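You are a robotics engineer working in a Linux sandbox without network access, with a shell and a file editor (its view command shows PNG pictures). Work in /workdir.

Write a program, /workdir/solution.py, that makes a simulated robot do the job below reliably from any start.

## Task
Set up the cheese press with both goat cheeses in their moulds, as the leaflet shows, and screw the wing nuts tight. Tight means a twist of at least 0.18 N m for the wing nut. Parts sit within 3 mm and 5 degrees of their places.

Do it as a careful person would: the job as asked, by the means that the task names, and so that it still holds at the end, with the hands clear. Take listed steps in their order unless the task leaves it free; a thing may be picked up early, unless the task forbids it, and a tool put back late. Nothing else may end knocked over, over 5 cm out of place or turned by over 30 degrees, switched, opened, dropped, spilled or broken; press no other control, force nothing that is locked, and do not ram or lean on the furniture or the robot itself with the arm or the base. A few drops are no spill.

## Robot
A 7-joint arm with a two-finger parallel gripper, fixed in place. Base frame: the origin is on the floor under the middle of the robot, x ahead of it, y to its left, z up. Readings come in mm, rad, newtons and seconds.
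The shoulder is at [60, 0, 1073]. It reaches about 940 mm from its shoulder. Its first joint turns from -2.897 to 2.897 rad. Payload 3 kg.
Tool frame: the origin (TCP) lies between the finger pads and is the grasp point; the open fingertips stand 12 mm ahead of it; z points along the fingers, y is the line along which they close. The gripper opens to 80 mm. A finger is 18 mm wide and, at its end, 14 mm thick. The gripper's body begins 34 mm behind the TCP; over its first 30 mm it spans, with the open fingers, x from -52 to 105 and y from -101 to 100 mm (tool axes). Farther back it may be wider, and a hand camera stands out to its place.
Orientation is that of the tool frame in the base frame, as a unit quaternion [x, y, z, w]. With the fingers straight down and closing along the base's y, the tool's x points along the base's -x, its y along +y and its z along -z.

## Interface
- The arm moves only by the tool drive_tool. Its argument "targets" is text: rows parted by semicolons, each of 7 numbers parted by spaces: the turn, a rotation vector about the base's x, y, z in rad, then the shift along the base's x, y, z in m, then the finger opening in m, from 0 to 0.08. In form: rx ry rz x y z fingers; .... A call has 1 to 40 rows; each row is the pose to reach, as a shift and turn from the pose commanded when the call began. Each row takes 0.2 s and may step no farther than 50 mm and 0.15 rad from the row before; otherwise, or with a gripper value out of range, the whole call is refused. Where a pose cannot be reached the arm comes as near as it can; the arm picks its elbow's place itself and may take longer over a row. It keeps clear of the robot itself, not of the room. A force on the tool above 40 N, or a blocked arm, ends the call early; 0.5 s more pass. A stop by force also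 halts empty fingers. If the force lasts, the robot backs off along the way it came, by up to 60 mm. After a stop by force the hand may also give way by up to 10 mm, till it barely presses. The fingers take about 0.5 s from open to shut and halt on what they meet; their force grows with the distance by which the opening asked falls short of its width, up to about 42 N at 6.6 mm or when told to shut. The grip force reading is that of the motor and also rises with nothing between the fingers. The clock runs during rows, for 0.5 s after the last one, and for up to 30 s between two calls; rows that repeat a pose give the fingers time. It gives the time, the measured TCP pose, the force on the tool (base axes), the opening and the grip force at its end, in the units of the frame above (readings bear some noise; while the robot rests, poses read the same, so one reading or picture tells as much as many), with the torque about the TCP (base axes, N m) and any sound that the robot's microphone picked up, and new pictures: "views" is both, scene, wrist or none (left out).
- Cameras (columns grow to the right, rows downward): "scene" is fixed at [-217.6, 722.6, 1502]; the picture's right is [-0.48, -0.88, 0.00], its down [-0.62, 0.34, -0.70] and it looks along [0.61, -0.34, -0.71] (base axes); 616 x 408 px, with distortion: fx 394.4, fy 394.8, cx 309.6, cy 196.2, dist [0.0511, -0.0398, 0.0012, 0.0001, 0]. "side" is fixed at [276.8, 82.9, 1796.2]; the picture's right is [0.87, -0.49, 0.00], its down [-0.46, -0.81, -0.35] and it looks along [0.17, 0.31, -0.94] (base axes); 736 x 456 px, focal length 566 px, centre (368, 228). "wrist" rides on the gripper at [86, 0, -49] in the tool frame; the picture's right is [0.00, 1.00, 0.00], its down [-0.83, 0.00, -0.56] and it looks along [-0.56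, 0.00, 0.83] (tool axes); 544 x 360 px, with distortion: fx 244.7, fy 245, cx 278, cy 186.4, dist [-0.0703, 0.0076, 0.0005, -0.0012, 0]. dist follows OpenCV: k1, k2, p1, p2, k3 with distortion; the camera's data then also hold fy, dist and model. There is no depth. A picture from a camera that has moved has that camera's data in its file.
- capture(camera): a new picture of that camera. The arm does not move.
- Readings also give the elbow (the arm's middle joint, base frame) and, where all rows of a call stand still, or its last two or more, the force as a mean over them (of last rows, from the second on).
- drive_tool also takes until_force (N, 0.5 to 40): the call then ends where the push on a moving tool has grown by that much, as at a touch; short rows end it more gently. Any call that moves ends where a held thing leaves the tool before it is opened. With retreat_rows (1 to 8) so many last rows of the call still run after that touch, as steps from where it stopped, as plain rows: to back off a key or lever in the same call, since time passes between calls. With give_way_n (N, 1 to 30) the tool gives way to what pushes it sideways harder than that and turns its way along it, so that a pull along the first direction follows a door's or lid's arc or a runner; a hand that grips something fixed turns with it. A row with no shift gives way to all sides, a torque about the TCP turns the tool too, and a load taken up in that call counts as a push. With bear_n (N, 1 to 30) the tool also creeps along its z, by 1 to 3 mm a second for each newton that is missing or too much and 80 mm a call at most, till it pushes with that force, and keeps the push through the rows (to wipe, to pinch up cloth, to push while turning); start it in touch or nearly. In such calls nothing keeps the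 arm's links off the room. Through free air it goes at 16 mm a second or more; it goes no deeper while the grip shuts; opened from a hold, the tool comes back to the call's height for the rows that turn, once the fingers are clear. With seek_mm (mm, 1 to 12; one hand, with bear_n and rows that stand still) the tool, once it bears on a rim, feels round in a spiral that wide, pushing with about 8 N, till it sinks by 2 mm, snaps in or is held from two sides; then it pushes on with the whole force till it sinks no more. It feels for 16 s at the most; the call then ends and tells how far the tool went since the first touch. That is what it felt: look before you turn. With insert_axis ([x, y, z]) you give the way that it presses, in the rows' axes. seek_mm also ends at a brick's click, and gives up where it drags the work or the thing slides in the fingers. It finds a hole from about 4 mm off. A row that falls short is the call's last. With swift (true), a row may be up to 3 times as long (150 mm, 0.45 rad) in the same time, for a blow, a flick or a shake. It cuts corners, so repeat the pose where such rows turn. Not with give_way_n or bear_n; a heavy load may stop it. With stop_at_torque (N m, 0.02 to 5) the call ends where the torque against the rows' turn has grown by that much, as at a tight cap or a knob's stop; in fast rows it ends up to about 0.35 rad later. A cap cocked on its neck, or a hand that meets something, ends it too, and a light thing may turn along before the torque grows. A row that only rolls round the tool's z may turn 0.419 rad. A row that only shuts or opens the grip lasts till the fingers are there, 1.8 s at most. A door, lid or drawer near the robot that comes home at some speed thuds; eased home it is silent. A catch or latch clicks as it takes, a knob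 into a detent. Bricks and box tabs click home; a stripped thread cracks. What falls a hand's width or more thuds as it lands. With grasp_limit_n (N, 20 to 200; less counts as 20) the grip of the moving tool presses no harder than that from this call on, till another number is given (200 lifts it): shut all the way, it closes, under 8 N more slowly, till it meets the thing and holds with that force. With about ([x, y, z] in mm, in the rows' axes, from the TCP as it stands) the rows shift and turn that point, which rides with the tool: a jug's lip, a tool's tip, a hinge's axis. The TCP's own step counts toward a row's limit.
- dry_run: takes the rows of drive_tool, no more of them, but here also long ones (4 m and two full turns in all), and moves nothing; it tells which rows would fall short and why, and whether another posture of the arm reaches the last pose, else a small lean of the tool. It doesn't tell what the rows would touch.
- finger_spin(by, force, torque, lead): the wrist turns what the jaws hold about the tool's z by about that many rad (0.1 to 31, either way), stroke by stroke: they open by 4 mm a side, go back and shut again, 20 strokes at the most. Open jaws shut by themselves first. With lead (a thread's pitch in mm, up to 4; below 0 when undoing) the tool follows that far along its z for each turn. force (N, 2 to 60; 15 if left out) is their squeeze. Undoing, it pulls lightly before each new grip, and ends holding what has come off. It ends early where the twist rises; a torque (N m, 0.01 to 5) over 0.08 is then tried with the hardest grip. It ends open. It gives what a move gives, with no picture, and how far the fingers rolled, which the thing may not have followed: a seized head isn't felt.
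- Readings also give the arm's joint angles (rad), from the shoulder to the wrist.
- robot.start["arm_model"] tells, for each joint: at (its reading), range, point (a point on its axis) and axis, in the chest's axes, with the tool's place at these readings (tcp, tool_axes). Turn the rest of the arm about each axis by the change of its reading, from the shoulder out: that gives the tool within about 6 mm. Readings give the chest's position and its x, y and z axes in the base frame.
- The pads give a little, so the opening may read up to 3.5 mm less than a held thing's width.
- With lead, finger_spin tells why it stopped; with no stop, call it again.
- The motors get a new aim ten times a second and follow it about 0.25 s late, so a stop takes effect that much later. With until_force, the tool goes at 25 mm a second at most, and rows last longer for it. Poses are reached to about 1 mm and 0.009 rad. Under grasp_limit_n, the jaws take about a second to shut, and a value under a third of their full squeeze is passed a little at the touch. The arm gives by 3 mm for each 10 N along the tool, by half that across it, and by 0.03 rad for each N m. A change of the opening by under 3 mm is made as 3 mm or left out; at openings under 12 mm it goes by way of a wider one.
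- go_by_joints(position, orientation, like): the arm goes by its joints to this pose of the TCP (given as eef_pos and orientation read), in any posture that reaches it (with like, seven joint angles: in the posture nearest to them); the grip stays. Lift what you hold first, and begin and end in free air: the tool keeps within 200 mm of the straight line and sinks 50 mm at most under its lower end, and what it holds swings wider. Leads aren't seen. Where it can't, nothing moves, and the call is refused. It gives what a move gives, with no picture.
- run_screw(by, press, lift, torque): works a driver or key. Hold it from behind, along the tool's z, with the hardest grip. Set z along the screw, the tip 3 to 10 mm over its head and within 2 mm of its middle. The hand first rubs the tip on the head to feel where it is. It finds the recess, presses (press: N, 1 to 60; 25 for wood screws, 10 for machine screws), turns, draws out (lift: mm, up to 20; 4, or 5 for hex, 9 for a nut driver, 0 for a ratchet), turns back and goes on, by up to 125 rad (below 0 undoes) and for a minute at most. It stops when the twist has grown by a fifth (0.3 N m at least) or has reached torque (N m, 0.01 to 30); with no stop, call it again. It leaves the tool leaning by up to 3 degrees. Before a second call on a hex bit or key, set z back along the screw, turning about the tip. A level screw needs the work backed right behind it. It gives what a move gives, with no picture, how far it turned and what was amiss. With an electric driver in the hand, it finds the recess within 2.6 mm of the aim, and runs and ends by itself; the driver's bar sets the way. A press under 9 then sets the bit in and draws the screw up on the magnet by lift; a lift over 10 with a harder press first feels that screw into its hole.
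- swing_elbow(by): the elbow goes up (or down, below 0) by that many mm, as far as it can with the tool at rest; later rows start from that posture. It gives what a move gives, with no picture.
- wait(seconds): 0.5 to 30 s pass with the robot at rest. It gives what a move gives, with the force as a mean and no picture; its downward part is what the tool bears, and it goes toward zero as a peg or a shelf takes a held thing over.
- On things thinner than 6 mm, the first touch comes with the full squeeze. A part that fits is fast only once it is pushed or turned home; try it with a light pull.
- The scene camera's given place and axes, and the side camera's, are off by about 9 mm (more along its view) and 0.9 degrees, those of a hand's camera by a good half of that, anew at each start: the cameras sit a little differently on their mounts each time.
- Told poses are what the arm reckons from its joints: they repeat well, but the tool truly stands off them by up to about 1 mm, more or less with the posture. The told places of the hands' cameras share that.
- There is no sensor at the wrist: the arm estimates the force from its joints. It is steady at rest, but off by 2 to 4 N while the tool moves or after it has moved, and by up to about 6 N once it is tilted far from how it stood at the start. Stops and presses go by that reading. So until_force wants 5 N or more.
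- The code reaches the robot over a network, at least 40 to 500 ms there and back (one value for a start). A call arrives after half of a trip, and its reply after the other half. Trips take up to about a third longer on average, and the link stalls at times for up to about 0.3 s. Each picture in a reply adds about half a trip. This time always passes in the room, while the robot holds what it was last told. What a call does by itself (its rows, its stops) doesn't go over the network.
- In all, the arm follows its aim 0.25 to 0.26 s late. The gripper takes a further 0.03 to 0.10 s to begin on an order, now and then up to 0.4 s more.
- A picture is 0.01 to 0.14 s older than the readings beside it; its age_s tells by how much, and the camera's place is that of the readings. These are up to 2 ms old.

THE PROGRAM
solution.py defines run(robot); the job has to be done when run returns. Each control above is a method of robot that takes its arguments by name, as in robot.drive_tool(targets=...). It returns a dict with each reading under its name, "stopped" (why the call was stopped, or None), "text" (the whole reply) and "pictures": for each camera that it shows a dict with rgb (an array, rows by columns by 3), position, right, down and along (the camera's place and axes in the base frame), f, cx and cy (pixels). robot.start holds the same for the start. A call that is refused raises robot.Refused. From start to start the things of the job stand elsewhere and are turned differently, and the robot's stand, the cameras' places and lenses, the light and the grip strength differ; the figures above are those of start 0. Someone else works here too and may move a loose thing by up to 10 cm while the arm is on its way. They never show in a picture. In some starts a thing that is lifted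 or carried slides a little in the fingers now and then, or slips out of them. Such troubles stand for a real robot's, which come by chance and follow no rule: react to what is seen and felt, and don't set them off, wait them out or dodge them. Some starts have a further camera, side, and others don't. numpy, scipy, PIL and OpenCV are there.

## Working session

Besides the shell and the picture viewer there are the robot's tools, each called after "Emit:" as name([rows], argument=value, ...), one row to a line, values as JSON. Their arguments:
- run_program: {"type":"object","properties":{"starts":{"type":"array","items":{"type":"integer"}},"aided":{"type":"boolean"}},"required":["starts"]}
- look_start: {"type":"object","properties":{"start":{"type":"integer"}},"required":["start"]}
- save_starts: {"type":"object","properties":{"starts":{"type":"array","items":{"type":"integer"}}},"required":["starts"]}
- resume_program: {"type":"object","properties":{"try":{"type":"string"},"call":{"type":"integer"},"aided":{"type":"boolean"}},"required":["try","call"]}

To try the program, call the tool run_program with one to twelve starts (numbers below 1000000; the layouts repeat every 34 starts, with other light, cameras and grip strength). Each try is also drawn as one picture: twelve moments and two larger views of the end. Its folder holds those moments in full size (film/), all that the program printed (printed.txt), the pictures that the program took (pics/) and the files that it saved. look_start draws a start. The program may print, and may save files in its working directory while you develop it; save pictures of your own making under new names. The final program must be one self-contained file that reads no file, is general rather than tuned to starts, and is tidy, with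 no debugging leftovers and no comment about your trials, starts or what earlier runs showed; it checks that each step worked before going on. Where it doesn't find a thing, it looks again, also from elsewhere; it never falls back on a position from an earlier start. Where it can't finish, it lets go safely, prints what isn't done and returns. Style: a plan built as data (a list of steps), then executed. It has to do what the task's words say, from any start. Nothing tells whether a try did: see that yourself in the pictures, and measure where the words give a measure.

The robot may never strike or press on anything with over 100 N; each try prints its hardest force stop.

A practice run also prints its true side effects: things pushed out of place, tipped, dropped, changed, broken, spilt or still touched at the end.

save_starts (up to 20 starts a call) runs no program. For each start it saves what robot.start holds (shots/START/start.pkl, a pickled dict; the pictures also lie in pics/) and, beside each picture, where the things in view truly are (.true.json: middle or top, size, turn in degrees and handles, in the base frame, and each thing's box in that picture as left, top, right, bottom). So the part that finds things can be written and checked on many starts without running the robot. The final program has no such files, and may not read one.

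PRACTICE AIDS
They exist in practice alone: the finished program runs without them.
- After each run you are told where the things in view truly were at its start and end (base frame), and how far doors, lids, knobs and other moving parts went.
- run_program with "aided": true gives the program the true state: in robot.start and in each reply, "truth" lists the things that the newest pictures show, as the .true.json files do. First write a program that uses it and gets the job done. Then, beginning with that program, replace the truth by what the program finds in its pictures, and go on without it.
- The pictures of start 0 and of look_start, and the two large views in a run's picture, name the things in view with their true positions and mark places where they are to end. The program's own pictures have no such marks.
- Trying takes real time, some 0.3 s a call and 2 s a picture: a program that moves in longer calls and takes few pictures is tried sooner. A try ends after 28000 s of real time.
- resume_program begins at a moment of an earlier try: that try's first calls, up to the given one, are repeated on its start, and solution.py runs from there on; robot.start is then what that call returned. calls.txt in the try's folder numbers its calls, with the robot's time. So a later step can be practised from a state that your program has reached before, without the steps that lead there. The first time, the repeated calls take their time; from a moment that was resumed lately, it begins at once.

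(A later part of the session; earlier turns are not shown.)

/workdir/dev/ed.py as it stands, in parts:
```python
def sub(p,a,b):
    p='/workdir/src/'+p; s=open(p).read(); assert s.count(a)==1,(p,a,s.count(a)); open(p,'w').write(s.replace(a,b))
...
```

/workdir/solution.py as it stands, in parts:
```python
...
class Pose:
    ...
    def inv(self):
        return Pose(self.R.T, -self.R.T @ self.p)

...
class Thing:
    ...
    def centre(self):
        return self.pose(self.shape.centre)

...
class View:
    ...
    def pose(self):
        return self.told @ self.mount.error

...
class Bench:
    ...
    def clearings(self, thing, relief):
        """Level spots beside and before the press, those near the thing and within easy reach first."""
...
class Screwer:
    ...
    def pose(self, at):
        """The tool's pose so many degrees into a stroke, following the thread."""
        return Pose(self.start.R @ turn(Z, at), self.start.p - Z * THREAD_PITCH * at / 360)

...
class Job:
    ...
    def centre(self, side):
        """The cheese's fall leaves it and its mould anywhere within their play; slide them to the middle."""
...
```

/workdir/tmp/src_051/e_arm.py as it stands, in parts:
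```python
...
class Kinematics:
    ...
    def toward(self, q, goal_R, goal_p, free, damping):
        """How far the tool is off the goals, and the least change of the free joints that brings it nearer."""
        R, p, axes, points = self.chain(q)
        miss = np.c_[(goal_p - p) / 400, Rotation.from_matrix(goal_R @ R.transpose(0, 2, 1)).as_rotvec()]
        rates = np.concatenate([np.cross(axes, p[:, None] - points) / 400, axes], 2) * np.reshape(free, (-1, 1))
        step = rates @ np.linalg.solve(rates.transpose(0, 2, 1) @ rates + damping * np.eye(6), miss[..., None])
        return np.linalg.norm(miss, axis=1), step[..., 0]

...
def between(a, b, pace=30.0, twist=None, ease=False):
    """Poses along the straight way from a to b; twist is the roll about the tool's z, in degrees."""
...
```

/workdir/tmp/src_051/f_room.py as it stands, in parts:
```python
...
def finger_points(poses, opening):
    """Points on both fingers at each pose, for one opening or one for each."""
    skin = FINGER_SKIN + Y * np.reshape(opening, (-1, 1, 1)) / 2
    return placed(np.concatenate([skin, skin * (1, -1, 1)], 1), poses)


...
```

```bash
cd /workdir && ./build.sh && cmp solution.py tmp/solution_051.py; nproc; for d in runs/047_* runs/051_*; do echo $d $(stat -c %y $d/printed.txt | cut -c12-19) $(ls -tr $d/pics | head -1 | xargs -I{} stat -c %y $d/pics/{} | cut -c12-19); done; ls -d runs/05[23]*; diff tmp/solution_047.py tmp/solution_051.py | grep -c '^[<>]'; cat src/i_moves.py src/z_run.py
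```

```text
2
runs/047_start164 03:38:05 00:00:00
runs/047_start165 03:49:02 00:00:00
runs/047_start166 03:37:02 00:00:00
runs/047_start167 03:35:06 00:00:00
runs/047_start168 03:35:49 00:00:00
runs/047_start169 03:38:11 00:00:00
runs/047_start170 03:36:46 00:00:00
runs/047_start171 03:33:48 00:00:00
runs/047_start172 03:40:40 00:00:00
runs/047_start173 03:37:06 00:00:00
runs/047_start174 03:38:47 00:00:00
runs/047_start175 03:38:17 00:00:00
runs/051_start188 06:55:28 00:00:00
runs/051_start189 07:00:21 00:00:00
runs/051_start190 06:53:33 00:00:00
runs/051_start191 07:05:39 00:00:00
runs/051_start192 06:53:05 00:00:00
runs/051_start193 06:52:31 00:00:00
runs/051_start194 06:25:58 00:00:00
runs/051_start195 06:49:14 00:00:00
runs/051_start196 06:54:19 00:00:00
runs/051_start197 06:58:46 00:00:00
runs/051_start198 07:06:42 00:00:00
runs/051_start199 07:24:32 00:00:00
runs/053_start191
32


# ---------------------------------------------------------------- picking up and putting down

class Goal:
    """Where a part is to go.

    seats(): the poses that will do, which follow the guides as these are seen afresh; drop: how far above its seat
    the part may be let go; slack: how far above it may come to rest; press and force: how far and hard it is pushed."""

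    def __init__(self, seats, guides=(), drop=0.0, slack=3.0, press=6.0, force=8.0):
        self.seats, self.guides = seats, guides
        self.drop, self.slack, self.press, self.force = drop, slack, press, force


class Mover:
    """Carries one part at a time."""
    SHIFTS = [(0, 0, 0), (0, 0, 0), (1.5, 0, 0), (-1.5, 0, 0), (0, 1.5, 0), (0, -1.5, 0)]
    BATCH, OVERHANG = 400, 48.0

    def __init__(self, bench):
        self.bench, self.hand = bench, bench.hand
        self.held = self.in_hand = self.width = self.lay = None
        self.askew = False    # whether the held part may sit in the fingers quite otherwise than in_hand tells

    def strain(self, tools, opening, relief):
        """A cost for each tool pose: low where there is room and the joints are free, infinite where it can't be."""
        if len(tools) > self.BATCH:
            halves = tools[:len(tools) // 2], tools[len(tools) // 2:]
            return np.concatenate([self.strain(half, opening, relief) for half in halves])
        costs = np.full(len(tools), np.inf)
        fingers = relief.finger_room(tools, opening) if tools else []
        fit_for = [i for i, tool in enumerate(tools) if fingers[i] >= 1.5 and tool.R[2, 2] < 0.2]
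        if fit_for:
            joints, slack, room = relief.postures(self.hand.arm, [tools[i] for i in fit_for])
            roll_left = np.minimum(joints - self.hand.arm.low, self.hand.arm.high - joints)[:, 6]
            cost = 6 / fingers[fit_for] + 15 / room.clip(1) + 0.35 / slack.clip(0.01, 0.8) + (joints[:, 4] / 1.8) ** 6
            costs[fit_for] = np.where((room >= 4.5) & (slack > 0.03) & (roll_left > 0.3), cost, np.inf)
        return costs

    def landings(self, seats, in_hand, width, relief, drop):
        """The seats open to a part so held, cheapest first, each as its cost, index and tool pose for letting go."""
        tools = [seat @ in_hand.inv() for seat in seats]
        rises = (relief.shortfall(finger_points(tools, width + RELEASE)) + 2).clip(0, drop)
        tools = [tool.shifted(Z * rise) for tool, rise in zip(tools, rises)]
        costs = self.strain(tools, width + RELEASE, relief) + rises / 10
        return [(costs[i], i, tools[i]) for i in np.argsort(costs) if costs[i] < np.inf]

    def choose(self, thing, goals):
        """The first of the goals that can be reached, if any, and the grip that serves best to take the thing there."""
        around, without = self.bench.relief(), self.bench.relief(thing)
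        every = sorted(grips_for(thing, without), key=lambda grip: grip.cost)
        for goal in goals:
            best, choice, seats = np.inf, None, goal.seats()
            grips = [grip for grip in every if seats and not (goal.guides and grip.makeshift)]
            while grips and grips[0].cost + 4 < best:
                batch, grips = grips[:self.BATCH], grips[self.BATCH:]
                costs = self.strain([thing.pose @ g.pose for g in batch], [g.opening for g in batch], around)
                costs += [grip.cost for grip in batch]
                for i in np.argsort(costs)[:100]:
                    if costs[i] + 2 < best:
                        landings = self.landings(seats, batch[i].pose.inv(), batch[i].width, without, goal.drop)
                        if landings and costs[i] + landings[0][0] < best:
                            best, choice = costs[i] + landings[0][0], batch[i]
            if choice:
                return goal, choice
        return None, None

    def escapes(self, thing, relief):
        """Shifts along the ground that are open to a part, each with how easily it could be taken afterward."""
        points, centre = thing.pose(thing.shape.skin), thing.centre()
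        for way in (turn(Z, bearing) @ X for bearing in range(0, 360, 15)):
            ground = relief.heights(points + way * np.arange(0, 70, 10)[:, None, None])[..., 0]
            buried = (ground > points[:, 2] + 4).mean(1)
            shift = way * 10 * (np.argmax(np.r_[buried > buried[0] + 0.02, True]) - 1)
            before, after = (np.hypot(*(p - self.hand.arm.shoulder)[:2]) for p in (centre, centre + shift))
            across = abs(way @ thing.pose.R[:, 2]) > 0.9 or not on_edge(thing)
            if shift @ way > 25 and after <= max(before, 760) and across:
                pinches = [pinch(*(centre + shift - 10 * way)[:2], points[:, 2].min() + 4, yaw, pitch)
                           for yaw in range(0, 360, 20) for pitch in range(-45, 46, 15)]
                yield shift, np.sqrt(np.isfinite(self.strain(pinches, 40, relief)).mean())

    def shoves(self, thing, around, without):
        """Ways to move a part with the shut fingers, as cost, first pose, shift and whether they drag it by its top."""
        points, centre = thing.pose(thing.shape.skin), thing.centre()
        tips = [pinch(*centre[:2], 0, yaw, pitch) for yaw in range(0, 360, 15) for pitch in (0, -15, -25, 20, 35, 50)]
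        for (shift, ease), ahead in product(self.escapes(thing, without), (None, 0, 8, 16)):
            way, drag = unit(shift), ahead is not None
            in_line = points[np.abs((points - centre) @ np.cross(Z, way)) < 14]
            behind = ((in_line - centre) @ way).min(initial=0) - 22
            tools = [tip.shifted(way * (ahead if drag else behind)) for tip in tips]
            fingers = finger_points(tools, 0)
            lowest = np.max([without.shortfall(fingers + shift * t) for t in np.linspace(0, 1, 7)], axis=0) + 3
            if drag:
                heights = around.shortfall(fingers) + 2
                fit_for = (heights > lowest + 2) & (thing.kind != "cheese")
            else:
                heights, fit_for = lowest, (lowest < points[:, 2].max() - 5) & (not on_edge(thing))
            tools = [tool.shifted(Z * height) for tool, height, ok in zip(tools, heights, fit_for) if ok]
            costs = self.strain(tools, 0, around) + self.strain([tool.shifted(shift) for tool in tools], 0, without)
            for tool, cost in zip(tools, costs):
                cost += (10 + ahead / 2 if drag else (tool.p[2] - centre[2]) / 3) - 60 * ease
                yield cost, tool, shift, drag

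    def shove(self, thing):
        """Move a part to where the fingers have more room, or tip over a bar on edge; tell if there was a way."""
        hand, bench = self.hand, self.bench
        around = bench.relief()
        cost, tool, shift, drag = min(self.shoves(thing, around, bench.relief(thing)), key=lambda way: way[0],
                                      default=[np.inf] * 4)
        if cost == np.inf:
            return False
        print(f"Moving the {thing.kind} to where it can be taken.")
        bench.go(Pose(tool.R, (*tool.p[:2], thing.pose(thing.shape.skin)[:, 2].max() + 35)), around, opening=0.0)
        bench.review(thing)
        if not hand.line(tool, 8, until_force=8):
            if drag:
                hand.line(tool.shifted(-Z * 9), 0.6, until_force=6)
                hand.line(hand.pose.shifted(-Z * 2.5), 0.5)
            hand.line(hand.pose.shifted(shift), 4, until_force=12)
        way = unit(shift)
        thing.pose = thing.pose.shifted(way * max((hand.pose.p - tool.p) @ way - 10, 0))
        hand.line(hand.pose.shifted(Z * 4 if drag else -way * 4), settle=0)
        hand.line(hand.pose.shifted(Z * 45), 12)
        return True

    def slide(self, thing, shift):
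        """Move a seated mould or cheese a little, with the fingertips resting lightly on its rim or its top."""
        hand, relief = self.hand, self.bench.relief()
        height, opening, give = (MOULD_H, 40.0, 0.5) if thing.kind == "mould" else (CHEESE_H, 0.0, 0.0)
        x, y, top = thing.pose(Z * height) - shift / 2
        tools = [pinch(x, y, top + 4, yaw, pitch) for yaw in range(0, 360, 15) for pitch in range(-30, 31, 10)]
        costs = self.strain(tools, opening, relief) + [(angle(tool.R[:, 2], -Z) / 12) ** 2 for tool in tools]
        if costs.min() == np.inf:
            raise Setback(f"the fingers can't reach the top of the {thing.kind}")
        tool = tools[costs.argmin()]
        self.bench.go(tool.shifted(Z * 35), relief, opening=opening)
        if not hand.line(tool, 8, until_force=6):
            hand.line(tool.shifted(-Z * 9), 0.4, until_force=5)
            hand.line(hand.pose.shifted(-Z * 1.2), 0.4)
            hand.line(hand.pose.shifted(shift + give * unit(shift)), 1.0, until_force=8)
        hand.line(hand.pose.shifted(Z * 45), 10)

    def rest(self, thing, attitudes):
        """The goal of lying in a clearing in one of the attitudes; on its side, with its top toward the robot."""
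        relief, seats = self.bench.relief(thing), []
        for spot, R, yaw in product(self.bench.clearings(thing, relief), attitudes, range(-60, 121, 30)):
            R = turn(Z, self.hand.arm.azimuth(spot) + 180 - heading(R[:, 2]) + yaw) @ R
            seat = Pose(R, spot - np.r_[(R @ thing.shape.centre)[:2], (thing.shape.corners @ R[2]).min()])
            enough = len(seats) >= max(36, 7 * len(attitudes))
            if not enough and relief.heights(seat(thing.shape.skin)).max() < spot[2] + 2.5:
                seats.append(seat)
        return Goal(lambda: seats, drop=8.0, slack=8.0)

    def take(self, thing, grip):
        """Pick the thing up. Fingertips that have to be just over the ground feel for it first."""
        hand, bench = self.hand, self.bench
        tool = thing.pose @ grip.pose
        rise = thing.pose(thing.shape.corners)[:, 2].max() + 14 - finger_points([tool], grip.opening)[..., 2].min()
        bench.go(tool.shifted(Z * rise), opening=grip.opening)
        bench.review(thing)
        tool = thing.pose @ grip.pose
        low = bench.relief(thing).shortfall(finger_points([tool], grip.opening))[0] > -2.5
        above, short = tool.shifted(Z * (rise - 3)), tool.shifted(Z * 2 * low)
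        stopped = hand.drive(between(hand.pose, above, 10) + between(above, short, 10) + [short], until_force=8)
        bench.views = []
        if low and not stopped:
            hand.line(tool.shifted(-Z * 5), 0.35, until_force=6)
            touch = hand.pose.p[2]
            for _ in range(3):
                if hand.pose.p[2] < touch + 0.35:
                    hand.line(Pose(tool.R, (*tool.p[:2], hand.pose.p[2] + 0.7)))
        if hand.pose.p[2] > tool.p[2] + 3:
            raise Setback(f"the fingers met something on their way down to the {thing.kind}")
        self.squeeze(thing.kind, grip.width)
        self.askew = not -4.5 < hand.width - grip.width < 2.5
        if hand.width < 1 or (self.askew and not grip.makeshift):
            raise Setback(f"the fingers closed to {hand.width:.0f} mm on the {thing.kind}, not to {grip.width:.0f} mm")
        self.held, self.width, self.in_hand, self.lay = thing, hand.width, hand.pose.inv() @ thing.pose, thing.pose.R
        bench.things.remove(thing)
        stopped = hand.line(hand.pose.shifted(Z * 20), 6)
        if stopped or not self.holding():
            raise Setback(f"the {thing.kind} did not come up as it was held")

    def squeeze(self, kind, width):
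        """Soft cheese is held with a few newtons, the thin mould with half the force."""
        if kind != "cheese":
            self.hand.grip(0, grasp_limit_n=20 if kind == "mould" else 200)
            return
        for short in (2.3, 3.0):
            self.hand.drive([self.hand.pose] * 4, [width + 4] + [width - short] * 3)
            if self.hand.reply["gripper_force"] > 2.5:
                return
        raise Setback("the fingers feel no cheese between them")

    def gripping(self):
        return self.hand.reply["gripper_force"] > 1 and self.hand.width > 1

    def holding(self):
        """Whether the part is between the fingers, and by the faces at which it was taken."""
        return self.gripping() and self.hand.width > self.width - 5

    def examine(self):
        """See from the latest picture how the held part sits in the fingers, where it may have slid."""
        thing, views = self.held, [self.hand.look()]
        thing.pose = expected = self.hand.pose @ self.in_hand
        fit([thing], views, (), (3, 2, 1.4, 1, 1), hold=8)
        best = support(thing, views)[0]
        for x, z, pitch in np.ndindex(3, 4, 3):
            if best < 0.62:
                slid = self.hand.pose @ Pose(turn(Y, 12 * pitch - 12), (6 * x - 6, 0, 5 * z - 5)) @ self.hand.pose.inv()
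                trial = Thing(thing.kind, slid @ expected)
                fit([trial], views, (), (5, 4, 3, 2, 1.4, 1, 1), hold=2)
                share = support(trial, views)[0]
                if share > best + 0.05:
                    thing.pose, best = trial.pose, share
        self.askew = best < 0.4 or not self.holding()
        if self.askew:
            raise Setback(f"the {thing.kind} has slipped in the fingers")
        self.in_hand = self.hand.pose.inv() @ thing.pose

    def carry(self, goal, clearance):
        """Bring the held part over the best of the goal's seats; tell which that is, and the tool's pose there."""
        relief, load = self.bench.relief(), self.in_hand(self.held.shape.points)
        if self.askew:
            load = np.vstack([load, -BALL * self.OVERHANG])
        for _, index, tool in self.landings(goal.seats(), self.in_hand, self.width, relief, goal.drop)[:8]:
            hover = tool.shifted(Z * (max(relief.shortfall(tool(load), 4), 0) + clearance))
            if route(self.hand, hover, relief, load):
                self.bench.go(hover, relief, load)
                return index, tool
        raise Setback(f"the {self.held.kind} can't be put down as it is held")

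    def put(self, goal):
        """Lower the held part onto its seat, trying anew where it sticks, and let it go."""
        hand, bench, thing = self.hand, self.bench, self.held
        index, _ = self.carry(goal, 8)
        for shift in self.SHIFTS:
            self.examine()
            for guide in goal.guides:
                bench.review(guide, 20, [thing])
            seat = goal.seats()[index]
            landings = self.landings([seat], self.in_hand, self.width, bench.relief(), goal.drop)
            if not landings:
                raise Setback(f"the {thing.kind} can't be put down as it now sits in the fingers")
            tool = landings[0][2].shifted(np.array(shift))
            above = tool.shifted(Z * max(hand.pose.p[2] - tool.p[2], 3))
            near, home = tool.shifted(Z * 5), tool.shifted(-Z * goal.press)
            hand.line(above, 8, settle=0)
            hand.drive(between(above, near, 8) + between(near, home, 1.2), until_force=goal.force)
            if goal.slack < hand.pose.p[2] - tool.p[2] < 6 and self.holding():
                hand.line(home, 0.6, until_force=goal.force + 4)
            if hand.pose.p[2] - tool.p[2] < goal.slack:
                return self.let_go(seat)
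            if not self.holding():
                raise Setback(f"the {thing.kind} left the fingers short of its place")
            print(f"The {thing.kind} stuck {hand.pose.p[2] - tool.p[2]:.0f} mm above its place.")
            hand.line(above, 8, views="wrist")
            bench.views = [hand.look()]
        for guide in goal.guides:
            guide.quality = min(guide.quality, Thing.DOUBTFUL)
        raise Setback(f"the {thing.kind} does not go down into its place")

    def let_go(self, seat):
        hand, thing = self.hand, self.held
        hand.grip(self.width + RELEASE + 2)
        thing.pose, self.held = seat, None
        self.bench.things.append(thing)
        hand.line(hand.pose.shifted(Z * 45), 12, views="wrist")
        self.bench.views = [hand.look()]

    def set_aside(self):
        """Lower the held part till it touches: in a clearing or, if none can be reached, where it is."""
        hand = self.hand
        try:
            self.carry(self.rest(self.held, [self.lay, (hand.pose @ self.in_hand).R]), 25)
        except Setback as setback:
            print(f"While setting it aside: {setback}.")
        if self.gripping():
            lowest = np.vstack([finger_points([hand.pose], hand.width)[0], hand.pose(BODY_SKIN)])[:, 2].min()
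            hand.line(hand.pose.shifted(Z * (self.bench.table_z + 2 - lowest)), 1.0, until_force=7)

    def recover(self):
        """After a setback, set down what is still held and bring the empty hand up."""
        hand, thing = self.hand, self.held
        try:
            if thing and self.gripping():
                self.set_aside()
        finally:
            if thing:
                thing.pose, thing.quality, self.held = hand.pose @ self.in_hand, 0.0, None
                thing.pose.p[2] = self.bench.table_z
                self.bench.things.append(thing)
            hand.grip(max(hand.width + RELEASE, 30))
        hand.line(hand.pose.shifted(Z * np.clip(self.bench.table_z + 150 - hand.pose.p[2], 1, 60)), 12)


# ---------------------------------------------------------------- the plan

HANDS = {-1: "left", 1: "right"}
PLAN = [
    ("find the press and its parts", Job.survey),
    ("set the pan on the base", Job.place, "pan", 0),
    *[(f"stand the {HANDS[side]} mould in the pan", Job.place, "mould", side) for side in SIDES],
    *[(f"put a cheese into the {HANDS[side]} mould", Job.place, "cheese", side) for side in SIDES],
    *[(f"centre the {HANDS[side]} mould and its cheese", Job.centre, side) for side in SIDES],
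    *[(f"put a follower on the {HANDS[side]} cheese", Job.place, "follower", side) for side in SIDES],
    ("lay the bar over the rods", Job.place, "bar", 0),
    *[(f"set a wing nut on the {HANDS[side]} rod", Job.place, "nut", side) for side in SIDES],
    *[(f"run the {HANDS[side]} nut down to the bar", Job.run_down, side) for side in SIDES],
    *[(f"tighten the {HANDS[side]} nut", Job.tighten, side) for side in reversed(SIDES)],
    ("check the finished press", Job.check),
]
ATTEMPTS = 8


def guarded(robot, what, action, *arguments):
    """Carry out an action, and tell whether it went without a setback."""
    try:
        action(*arguments)
        return True
    except (Setback, robot.Refused) as setback:
        print(f"Trying to {what}: {setback}.")
        return False


def run(robot):
    job = Job(robot)
    for number, (what, action, *arguments) in enumerate(PLAN):
        for _ in range(ATTEMPTS):
            if guarded(robot, what, action, job, *arguments):
                break
            guarded(robot, "free the hand", job.mover.recover)
        else:
            print("Not done:", "; ".join(step[0] for step in PLAN[number:]))
            break
    else:
        print("The press is set up and both nuts are tight.")
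    guarded(robot, "lift the hand clear", job.withdraw)
```

```bash
cd /workdir && grep -n "def follow" -A28 src/e_arm.py; grep -n "def route" -A45 src/f_room.py; cat src/k_job.py; grep -n "def locate" -B22 -A40 src/g_bench.py
```

```text
66:    def follow(self, joints, poses):
67-        """The joint angles that the arm goes through along the poses, or None if it meets a stop or has to jump."""
68-        track, least = [joints[None]], min(self.slack(joints) - 0.01, 0.02)
69-        for pose in poses:
70-            q = track[-1]
71-            for _ in range(2):
72-                error, step = self.toward(q, pose.R, pose.p, 1, 1e-4)
73-                q = q + step
74-            if error[0] > 0.02 or self.slack(q[0]) < least or np.abs(q - track[-1]).max() > 0.6:
75-                return None
76-            track.append(q)
77-        return np.vstack(track[1:])
78-
79-
80-class Hand:
81-    """Drives the tool and keeps its latest readings."""
82-
83-    def __init__(self, robot):
84-        self.robot, self.arm, self.mount = robot, Kinematics(robot.start), Mount()
85-        self.opening, self.bias = OPEN, Pose()
86-        self.read(robot.start)
87-
88-    def read(self, reply):
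89-        self.reply, self.view = reply, None
90-        told = Pose(Rotation.from_quat(reply["orientation"]).as_matrix(), reply["eef_pos"])
91-        self.pose = Pose(self.bias.R @ told.R, told.p + self.bias.p)
92-        self.width, self.twist = reply["grip_width"], -float(self.pose.R[:, 2] @ reply["moment"])
93-        self.joints = np.array(reply["joint angles"])
94-        if "wrist" in (reply.get("pictures") or {}):
104:def route(hand, goal, relief, load=None, pace=38.0):
105-    """Poses that take the tool up, across and down to the goal, clear of everything; load: points it carries.
106-
107-    Where it has to, the way across bows sideways, or the tool banks to keep the wrist from going straight."""
108-    here, arm = hand.pose, hand.arm
109-    change = np.degrees(arm.solve([goal])[0][0] - hand.joints)
110-    twist = change[6] - change[0] - change[2]
111-    inward = unit((arm.shoulder - (here.p + goal.p) / 2) * (1, 1, 0))
112-    lowest = max(here.p[2], goal.p[2])
113-    far = np.linalg.norm((goal.p - here.p)[:2]) > 100
114-    detours = [(0, 0, 0), (80, 0, 0), (160, 0, 0), (-100, 0, 0), (0, 0.6, 0), (0, -0.6, 0), (0, 0, 170), (0, 0, -170)]
115-    ways = product((0, 15, 30, 50, 75, 100, 130, 170, 230, 300), detours)
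116-    for rise, (bow, bank, roll) in sorted(ways, key=lambda way: way[0] + np.abs(way[1]) @ (0.5, 80, 0.2)):
117-        top, over = (pose.shifted(Z * (lowest + rise - pose.p[2])) for pose in (here, goal))
118-        across = between(top, over, pace, twist + roll, ease=True)
119-        swell = np.sin(np.linspace(0, np.pi, len(across) + 1)[1:])
120-        bowed = [pose.nudged(np.r_[inward * bank, inward * bow] * share) for pose, share in zip(across, swell)]
121-        across = divided([top] + bowed, 48)
122-        fine = divided([top] + across, 13)
123-        points = finger_points(fine, hand.opening)
124-        if load is not None:
125-            points = np.concatenate([points, placed(load, fine)], 1)
126-        if relief.room(points).min() < 12 or (far and points[..., 2].min() < relief.table_z + LOOSE_HEIGHT):
127-            continue
128-        up, down = (between(a, b, pace, ease=True) if abs(a.p[2] - b.p[2]) > 1 else []
129-                    for a, b in ((here, top), (over, goal)))
130-        joints = arm.follow(hand.joints, up + fine + down)
131-        if joints is not None and relief.arm_room(arm, fine, joints[len(up):][:len(fine)]).min() >= 12:
132-            return up + across + down
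133-    return None
134-
135-
136-def leaning(arm, target, yaw, lean):
137-    """The tool's axes over the target, with the fingers tipped away from the robot by lean."""
138-    return turn(Z, arm.azimuth(target)) @ turn(Y, -lean) @ turn(Z, yaw) @ DOWN
139-
140-
141-def viewpoint(arm, target, distance, yaw, lean):
142-    """The tool pose that aims the camera at the target."""
143-    R = leaning(arm, target, yaw, lean)
144-    return Pose(R, target - R @ NOMINAL_MOUNT(Z * distance))


# ---------------------------------------------------------------- the job

LEVELS = {"pan": 15.0, "mould": 18.5, "cheese": 23.0, "follower": 57.0, "bar": 97.0, "nut": ROD_TOP - 5}
SPANS = {"pan": 0.0, "mould": SEAT_X, "cheese": SEAT_X, "follower": SEAT_X, "bar": 0.0, "nut": ROD_X}
FILLINGS = ("cheese", "follower")
OFF_CENTRE = {"mould": 1.1, "cheese": 1.6}    # what passes; the follower's play comes on top of the mould's offset


class Job:
    """The steps of setting up the press. Each one checks its result and raises a Setback if it is amiss."""

    def __init__(self, robot):
        self.hand = Hand(robot)
        self.bench = Bench(self.hand)
        self.mover, self.screwer = Mover(self.bench), Screwer(self.bench)
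        self.parts, self.tries = {}, Counter()

    def survey(self):
        self.bench.survey()

    def seat(self, kind, side):
        """The place of a part in the press; what goes into a mould follows that mould most of the way."""
        base = self.bench.base.pose
        seat = Pose(base.R, base((side * SPANS[kind], 0, LEVELS[kind])))
        if kind in FILLINGS:
            seat.p[:2] += 0.7 * (self.parts["mould", side].pose(Z * MOULD_H) - seat.p)[:2]
        return seat

    def goal(self, kind, side):
        spins = (0, 180) if kind in ("pan", "bar") else range(0, 360, 15)
        guide = self.parts["mould", side] if kind in FILLINGS else self.bench.base
        leeway = {"cheese": dict(drop=45.0, press=0.0, force=6.0), "follower": dict(drop=10.0),
                  "nut": dict(slack=2.0, press=0.0)}
        return Goal(lambda: [self.seat(kind, side) @ Pose(turn(Z, spin)) for spin in spins], [guide],
                    **leeway.get(kind, {}))

    def seated(self, thing, side):
        """Whether a part, as last seen, is in its place: a nut anywhere on its rod, a cheese anywhere in its mould.

        The rod and the mould hold these two straighter than the pictures can tell."""
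        seat = self.seat(thing.kind, side)
        off = seat.inv()(thing.centre()) - thing.shape.centre
        aside, tilt = np.hypot(*off[:2]), thing.pose.tilt()
        if thing.kind == "nut":
            return aside < 8 and off[2] < 2.5 and tilt < 25
        if thing.kind == "cheese":
            return aside < 9 and abs(off[2]) < 7
        askew = angle(thing.pose.R[:, 0], seat.R[:, 0]) if thing.kind in ("pan", "bar") else 0
        return aside < 3.5 and abs(off[2]) < 3 and tilt < 7 and min(askew, 180 - askew) < 4

    def spare(self, kind, side):
        """The loose part of that kind to take next: one that has dropped into this place, else the least tried."""
        bench, seat = self.bench, self.seat(kind, side)
        if all(t in self.parts.values() for t in bench.of_kind(kind)):
            bench.complete([kind])
        loose = [t for t in bench.of_kind(kind) if t not in self.parts.values()]
        if not loose:
            raise Setback(f"no {kind} is to be seen")
        for thing in (t for t in loose if not t.quality):
            if np.hypot(*(thing.pose.p - seat.p)[:2]) < 40:
                thing.pose = seat
                bench.inspect(thing)
            if not thing.sure():
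                bench.locate(thing)
        return min(loose, key=lambda t: (np.hypot(*(t.centre() - seat.p)[:2]) > 30, self.tries[t],
                                         np.linalg.norm(t.pose.p - self.hand.arm.shoulder)))

    def stages(self, thing):
        """Goals on the way for a part that can't go straight to its place: turned toward upright, or only moved."""
        tilt = thing.pose.tilt()
        if on_edge(thing):
            yield self.mover.rest(thing, [turn(X, 90), turn(X, -90)])
        elif tilt < (40 if thing.kind == "nut" else 135):
            yield self.mover.rest(thing, [np.eye(3)])
        if thing.kind != "nut" and tilt > (40 if thing.kind in ROUND_HOLDS else 135):
            lean = 90 if tilt > 135 else 30
            yield self.mover.rest(thing, [turn(X, lean) @ turn(Z, a) for a in range(0, 360, 30)])
        if thing.kind == "nut" and tilt > 40:
            rolls = (-NUT_ROLL, NUT_ROLL, 180 - NUT_ROLL, 180 + NUT_ROLL)
            yield self.mover.rest(thing, [turn(X, 90) @ turn(Z, roll) for roll in rolls])
        if thing.kind == "nut" and tilt > 150:
            yield self.mover.rest(thing, [turn(X, NUT_SLUMP), turn(X, NUT_SLUMP) @ turn(Z, 180)])
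        yield self.mover.rest(thing, [thing.pose.R])

    def place(self, kind, side):
        """Bring a part into its place, unless it is there; after a setback, its twin is tried first."""
        if not self.bench.base.sure():
            self.bench.locate(self.bench.base)
        if kind in FILLINGS and not (("mould", side) in self.parts and self.parts["mould", side].sure()):
            self.place("mould", side)
        thing = self.parts.pop((kind, side), None) or self.spare(kind, side)
        self.tries[thing] += 1
        for _ in range(6):
            self.bench.locate(thing)
            if self.seated(thing, side):
                break
            if on_edge(thing) and self.mover.shove(thing):
                continue
            final = self.goal(kind, side)
            goal, grip = self.mover.choose(thing, chain([final], self.stages(thing)))
            if goal is None:
                if self.mover.shove(thing):
                    continue
                raise Setback(f"the {kind} lies where the fingers can't take it")
            self.mover.take(thing, grip)
            self.mover.put(goal)
            if goal is final and (self.bench.refit(thing, 3.0, ()) or 0) > 0.5 and self.seated(thing, side):
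                break
        else:
            raise Setback(f"the {kind} does not stay in its place")
        self.parts[kind, side] = thing

    def offset(self, kind, side):
        """The shift that would bring a mould or its cheese to the middle of their place, from the latest pictures."""
        bench, thing = self.bench, self.parts[kind, side]
        thing.pose = self.seat(kind, side)
        fit([thing], bench.views, bench.others(thing), (4, 3, 2, 1.4, 1, 1), level=True)
        return (bench.base.pose(X * side * SEAT_X) - thing.pose.p) * (1, 1, 0)

    def centre(self, side):
        """The cheese's fall leaves it and its mould anywhere within their play; slide them to the middle."""
        for leeway in (0, 0, 0.3, 0.3, 0.6, 1.0):
            self.place("cheese", side)
            shifts = {kind: self.offset(kind, side) for kind in OFF_CENTRE}
            amiss = [kind for kind, shift in shifts.items() if np.linalg.norm(shift) > OFF_CENTRE[kind] + leeway]
            if not amiss:
                return
            self.mover.slide(self.parts[amiss[0], side], shifts[amiss[0]])
        raise Setback(f"the {amiss[0]} does not slide to the middle of its place")

    def gap(self, side):
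        """See to it that the nut is on its rod, and tell how far it is above the top of a level bar."""
        self.place("nut", side)
        return self.bench.base.pose.inv()(self.parts["nut", side].pose.p)[2] - LEVELS["bar"] - BAR_H

    def run_down(self, side):
        """Screw a nut down till it meets the bar, but no farther: alone it would only tip the bar."""
        gap = self.gap(side)
        while gap > 1.5:
            nut = self.parts["nut", side]
            self.screwer.seize(nut)
            stiff = self.screwer.turn(360 * gap / THREAD_PITCH, 18, 0.7)
            self.screwer.release(nut)
            before, gap = gap, self.gap(side)
            if gap > max(1.5, before - 0.7):
                raise Setback("the nut is stiff on its rod" if stiff else "the nut does not go down its rod")

    def tighten(self, side):
        self.run_down(side)
        nut = self.parts["nut", side]
        self.screwer.seize(nut)
        twist = self.screwer.tighten()
        self.screwer.release(nut)
        print(f"The nut took a twist of {twist:.2f} N m.")

    def check(self):
        """Look at the finished press from three sides. The followers' height vouches for the hidden cheeses."""
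        bench = self.bench
        views = bench.views = []
        for _ in range(3):
            bench.look_at(bench.base.pose(Z * 80), 220, None, [view.tool() for view in views])
        bench.refit(bench.base, 3.0, ())
        for (kind, side), thing in self.parts.items():
            if kind != "cheese":
                fit([thing], views, bench.others(thing), (3, 2, 1.4, 1, 1), hold=10)
                shows = support(thing, views, bench.others(thing))[0] > 0.35 and self.seated(thing, side)
                if not (shows or (bench.inspect(thing) and self.seated(thing, side))):
                    raise Setback(f"the {kind} is not in its place")

    def withdraw(self):
        hand = self.hand
        hand.line(hand.pose.shifted(Z * np.clip(self.bench.table_z + 220 - hand.pose.p[2], 1, 100)), 20)
187-                return True
188-        return False
189-
190-    def refind(self, thing):
191-        """Look for a thing that is not where it was: nearby first, then everywhere."""
192-        print(f"Looking for the {thing.kind} again.")
193-        self.things, self.views = self.others(thing), []
194-        twins = [t for t in self.of_kind(thing.kind) if t.sure()]
195-        try:
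196-            relief = Relief(self.things, self.table_z, LOOSE_HEIGHT)
197-            for _ in range(3):
198-                self.look_at(thing.centre(), 270, relief, [view.tool() for view in self.views])
199-            for wide in (False, True):
200-                self.search([thing.kind], thing.centre(), [150 + thing.shape.radius] * 2, wide)
201-            self.complete([thing.kind])
202-        finally:
203-            found = [t for t in self.of_kind(thing.kind) if t.quality and t not in twins][:1]
204-            self.things = [t for t in self.things if t not in found] + [thing]
205-        if not found or np.hypot(*(found[0].centre() - self.arm.shoulder)[:2]) > REACH:
206-            raise Setback(f"the {thing.kind} is nowhere to be seen within reach")
207-        thing.pose = found[0].pose
208-
209:    def locate(self, thing):
210-        """Bring a thing's pose up to date, wherever it has got to."""
211-        known, last, thing.quality = thing.quality, thing.pose, 0.0
212-        if not (known and self.inspect(thing)):
213-            self.refind(thing)
214-            if not self.inspect(thing):
215-                thing.pose = last
216-                raise Setback(f"what looked like the {thing.kind} is not it")
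217-
218-    def clearings(self, thing, relief):
219-        """Level spots beside and before the press, those near the thing and within easy reach first."""
220-        spots = self.base.pose([(x, y, 0) for x in range(-360, 361, 30) for y in range(-90, 91, 30)])
221-        disc = [turn(Z, bearing) @ X * radius for radius in range(0, 49, 8) for bearing in range(0, 360, 15)]
222-        heights = relief.heights(spots[:, None] + disc)
223-        spots[:, 2] = heights[..., 0].mean(1)
224-        level = heights[..., 3].max(1) - heights[..., 0].min(1) < 2.5
225-        spots = spots[level & (spots[:, 2] < self.table_z + BOARD_H + 3)]
226-        hands = [[self.arm.upright_at(spot + Z * 16, yaw) for spot in spots] for yaw in (0, 90)]
227-        cramped = sum(relief.postures(self.arm, poses)[2] < 9 for poses in hands if poses)
228-        reach = np.linalg.norm((spots - self.arm.shoulder)[:, :2], axis=1)
229-        way = np.linalg.norm(spots - thing.pose.p, axis=1)
230-        return spots[np.argsort(way + 3 * (np.abs(reach - 560) - 120).clip(0) + 400 * cramped)]
```

```bash
cd /workdir && python3 - <<'E'
import sys; sys.path.insert(0,'dev')
from ed import sub
sub('f_room.py','finger_points(fine, hand.opening)','finger_points(fine, max(hand.opening, hand.width))')
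sub('e_arm.py','''            for _ in range(2):
                error, step = self.toward(q, pose.R, pose.p, 1, 1e-4)''','''            for _ in range(3):
                error, step = self.toward(q, pose.R, pose.p, 1, 1e-4)''')
sub('i_moves.py','''        tools = [seat @ in_hand.inv() for seat in seats]
''','''        if not seats:
            return []
        tools = [seat @ in_hand.inv() for seat in seats]
''')
sub('i_moves.py','between(near, home, 1.2)','between(near, home, 0.8)')
sub('i_moves.py','''        self.askew = False    # whether''','''        self.left_at = {}     # the places where each part has been let go
        self.askew = False    # whether''')
sub('i_moves.py','''        for spot, R, yaw in product(self.bench.clearings(thing, relief), attitudes, range(-60, 121, 30)):
''','''        used = self.left_at.get(thing, [])[-3:]
        spots = sorted(self.bench.clearings(thing, relief), key=lambda s: any(np.hypot(*(s - p)[:2]) < 40 for p in used))
        for spot, R, yaw in product(spots, attitudes, range(-60, 121, 30)):
'''.replace('''        spots = sorted(self.bench.clearings(thing, relief), key=lambda s: any(np.hypot(*(s - p)[:2]) < 40 for p in used))
''','''        spots = sorted(self.bench.clearings(thing, relief),
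                       key=lambda spot: any(np.hypot(*(spot - place)[:2]) < 40 for place in used))
'''))
sub('i_moves.py','''        thing.pose, self.held = seat, None
''','''        thing.pose, self.held = seat, None
        self.left_at.setdefault(thing, []).append(thing.centre())
''')
sub('z_run.py','''        print(f"Trying to {what}: {setback}.")
        return False
''','''        print(f"Trying to {what}: {setback}.")
    except (ValueError, IndexError, KeyError) as error:
        print(f"Trying to {what}: no way could be worked out ({error!r}).")
    return False
''')
E
./build.sh; awk 'length>120' solution.py; (cd tmp; python3 -c "import sys; sys.path.insert(0,'..'); import solution; print('ok')"); cp solution.py tmp/solution_054.py; diff tmp/solution_051.py solution.py; grep -n "def drive" -A22 src/e_arm.py
```

```text
ok
720c720
<             for _ in range(2):
---
>             for _ in range(3):
930c930
<         points = finger_points(fine, hand.opening)
---
>         points = finger_points(fine, max(hand.opening, hand.width))
1306a1307
>         self.left_at = {}     # the places where each part has been let go
1325a1327,1328
>         if not seats:
>             return []
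1430c1433,1436
<         for spot, R, yaw in product(self.bench.clearings(thing, relief), attitudes, range(-60, 121, 30)):
---
>         used = self.left_at.get(thing, [])[-3:]
>         spots = sorted(self.bench.clearings(thing, relief),
>                        key=lambda spot: any(np.hypot(*(spot - place)[:2]) < 40 for place in used))
>         for spot, R, yaw in product(spots, attitudes, range(-60, 121, 30)):
1533c1539
<             hand.drive(between(above, near, 8) + between(near, home, 1.2), until_force=goal.force)
---
>             hand.drive(between(above, near, 8) + between(near, home, 0.8), until_force=goal.force)
1550a1557
>         self.left_at.setdefault(thing, []).append(thing.centre())
1869c1876,1878
<         return False
---
>     except (ValueError, IndexError, KeyError) as error:
>         print(f"Trying to {what}: no way could be worked out ({error!r}).")
>     return False
108:    def drive(self, poses, openings=None, origin=None, **options):
109-        """Run through the poses, one a row, and tell why the robot stopped early, if it did.
110-
111-        origin is the pose last asked for, where a load keeps the tool off it."""
112-        openings = [self.opening] * len(poses) if openings is None else openings
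113-        for first in range(0, len(poses), 40):
114-            start = origin if origin and not first else self.pose
115-            rows = [np.r_[start.step_to(pose) * (1, 1, 1, 1e-3, 1e-3, 1e-3), opening / 1000]
116-                    for pose, opening in zip(poses[first:first + 40], openings[first:])]
117-            targets = ";".join(" ".join(f"{value:.6f}" for value in row) for row in rows)
118-            extra = {name: value for name, value in options.items() if name != "views" or first + 40 >= len(poses)}
119-            self.read(self.robot.drive_tool(targets=targets, **extra))
120-            self.opening = openings[first + len(rows) - 1]
121-            if self.reply["stopped"]:
122-                return self.reply["stopped"]
123-            if np.linalg.norm(self.pose.step_to(poses[first + len(rows) - 1]) * (80, 80, 80, 1, 1, 1)) > 9:
124-                return "it fell short"
125-        return None
126-
127-    def line(self, goal, pace=30.0, settle=1, **options):
128-        return self.drive(between(self.pose, goal, pace) + [goal] * settle, **options)
129-
130-    def raise_elbow(self):
```

Emit:
run_program(starts=[200,201])

```text
start 200: the program ran to its end; ended at 1031 s after 333 calls; force stops 0; side effects: none; picture: runs/054_start200/film.png
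truly, at the start (base frame, mm): cheese press base middle [607.0, -86.0, 802.0], turned -81.0 degrees; whey pan middle [512.0, 161.0, 756.0], turned 86.0 degrees; cheese mould middle [612.0, 225.0, 775.0], turned 123.0 degrees; fresh goat cheese middle [556.0, -290.0, 765.0], turned -90.0 degrees; wooden follower middle [727.0, -222.0, 764.0], turned -110.0 degrees; cheese mould middle [622.0, 351.0, 773.0], turned -104.0 degrees; fresh goat cheese middle [566.0, -445.0, 762.0], turned 6.0 degrees; wooden follower middle [628.0, -408.0, 768.0], turned -180.0 degrees; pressure bar middle [736.0, 205.0, 763.0], turned -90.0 degrees; wing nut middle [764.0, -406.0, 748.0], turned 54.0 degrees; wing nut middle [651.0, -344.0, 757.0], turned 0.0 degrees; mould board middle [641.0, 205.0, 748.0], turned -90.0 degrees
truly, at the end (base frame, mm): cheese press base middle [607.0, -87.0, 802.0], turned -81.0 degrees; whey pan middle [607.0, -87.0, 764.0], turned 99.0 degrees; cheese mould middle [600.0, -45.0, 786.0], turned 96.0 degrees; fresh goat cheese middle [601.0, -45.0, 780.0], turned 135.0 degrees; wooden follower middle [613.0, -130.0, 817.0], turned -61.0 degrees; cheese mould middle [613.0, -129.0, 786.0], turned -103.0 degrees; fresh goat cheese middle [614.0, -129.0, 780.0], turned -8.0 degrees; wooden follower middle [601.0, -45.0, 817.0], turned 37.0 degrees; pressure bar middle [607.0, -86.0, 844.0], turned -81.0 degrees; wing nut middle [623.0, -187.0, 862.0], turned -120.0 degrees; wing nut middle [590.0, 14.0, 864.0], turned 72.0 degrees; cheese press leaflet middle [891.0, -89.0, 873.0], turned -91.0 degrees; curd board middle [627.0, -335.0, 744.0], turned -90.0 degrees; mould board middle [641.0, 205.0, 748.0], turned -90.0 degrees
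Looking for the mould again.
The nut took a twist of 0.42 N m.
The nut took a twist of 0.47 N m.
The press is set up and both nuts are tight.

start 201: the program ran to its end; ended at 1083 s after 374 calls; force stops 0; side effects: none; picture: runs/054_start201/film.png
truly, at the start (base frame, mm): cheese press base middle [553.0, -128.0, 802.0], turned -88.0 degrees; whey pan middle [511.0, 262.0, 757.0], turned 78.0 degrees; cheese mould middle [609.0, 210.0, 775.0], turned -90.0 degrees; fresh goat cheese middle [506.0, -340.0, 765.0], turned -90.0 degrees; wooden follower middle [589.0, -340.0, 768.0], turned -90.0 degrees; cheese mould middle [474.0, 103.0, 775.0], turned 73.0 degrees; fresh goat cheese middle [506.0, -430.0, 765.0], turned -90.0 degrees; wooden follower middle [585.0, -444.0, 768.0], turned -131.0 degrees; pressure bar middle [690.0, 184.0, 763.0], turned 86.0 degrees; wing nut middle [650.0, -315.0, 757.0], turned 166.0 degrees; wing nut middle [675.0, -368.0, 757.0], turned 57.0 degrees; mould board middle [591.0, 155.0, 748.0], turned -90.0 degrees; cheese press leaflet middle [855.0, -89.0, 873.0], turned -94.0 degrees
truly, at the end (base frame, mm): cheese press base middle [552.0, -127.0, 802.0], turned -88.0 degrees; whey pan middle [552.0, -127.0, 764.0], turned -88.0 degrees; cheese mould middle [554.0, -169.0, 786.0], turned 73.0 degrees; fresh goat cheese middle [552.0, -85.0, 780.0], turned -71.0 degrees; wooden follower middle [552.0, -84.0, 817.0], turned -86.0 degrees; cheese mould middle [551.0, -85.0, 786.0], turned 180.0 degrees; fresh goat cheese middle [553.0, -171.0, 780.0], turned 89.0 degrees; wooden follower middle [554.0, -170.0, 816.0], turned 52.0 degrees; pressure bar middle [553.0, -128.0, 844.0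], turned -88.0 degrees; wing nut middle [556.0, -229.0, 862.0], turned -94.0 degrees; wing nut middle [548.0, -26.0, 863.0], turned -59.0 degrees; mould board middle [591.0, 155.0, 748.0], turned -90.0 degrees; cheese press leaflet middle [855.0, -89.0, 873.0], turned -94.0 degrees; curd board middle [581.0, -385.0, 744.0], turned -90.0 degrees
Trying to set the pan on the base: the pan did not come up as it was held.
Looking for the pan again.
Looking for the follower again.
Trying to set a wing nut on the left rod: the hand was stopped on its way (stopped in row 21: the held thing left the tool; the commanded pose is now the measured one).
Looking for the nut again.
Trying to set a wing nut on the right rod: the hand was stopped on its way (stopped in row 4: the held thing left the tool; the commanded pose is now the measured one).
Looking for the nut again.
Trying to set a wing nut on the right rod: the hand was stopped on its way (stopped in row 7: the held thing left the tool; the commanded pose is now the measured one).
Looking for the nut again.
The nut took a twist of 0.42 N m.
The nut took a twist of 0.42 N m.
The press is set up and both nuts are tight.
```

```bash
cd /workdir; cat dev/judge.py
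```

```text
import numpy as np,sys
def judge(txt):
    """rows: base x y heading | pan | moulds(2) | cheeses(2) | followers(2) | bar | nuts(2)"""
    R=[]
    for line in txt.strip().splitlines():
        name,rest=line.split(':'); v=np.array(rest.split(),float); a=np.radians(v[2]); P=v[3:].reshape(-1,2)
        b=(v[:2]+P[-1]+P[-2])/3
        u=np.array([np.cos(a),np.sin(a)]); n=P[-1]-P[-2]; n/=np.linalg.norm(n); n*=np.sign(n@u); u=(u+2*n)/np.linalg.norm(u+2*n); w=np.array([-u[1],u[0]])
        E=np.array([min([[(p-b)@u-s,(p-b)@w] for s in (0,42,-42,102,-102)],key=np.linalg.norm) for p in P]); R.append(E)
        print(name,'max %.1f'%np.linalg.norm(E,axis=1).max(),np.round(np.linalg.norm(E,axis=1),1))
    R=np.array(R)
    for k,s in dict(pan=[0],mould=[1,2],cheese=[3,4],follower=[5,6],bar=[7]).items():
        e=R[:,s].reshape(-1,2); print(k,'mean',e.mean(0).round(2),'sd',e.std(0).round(2))
    return R
```

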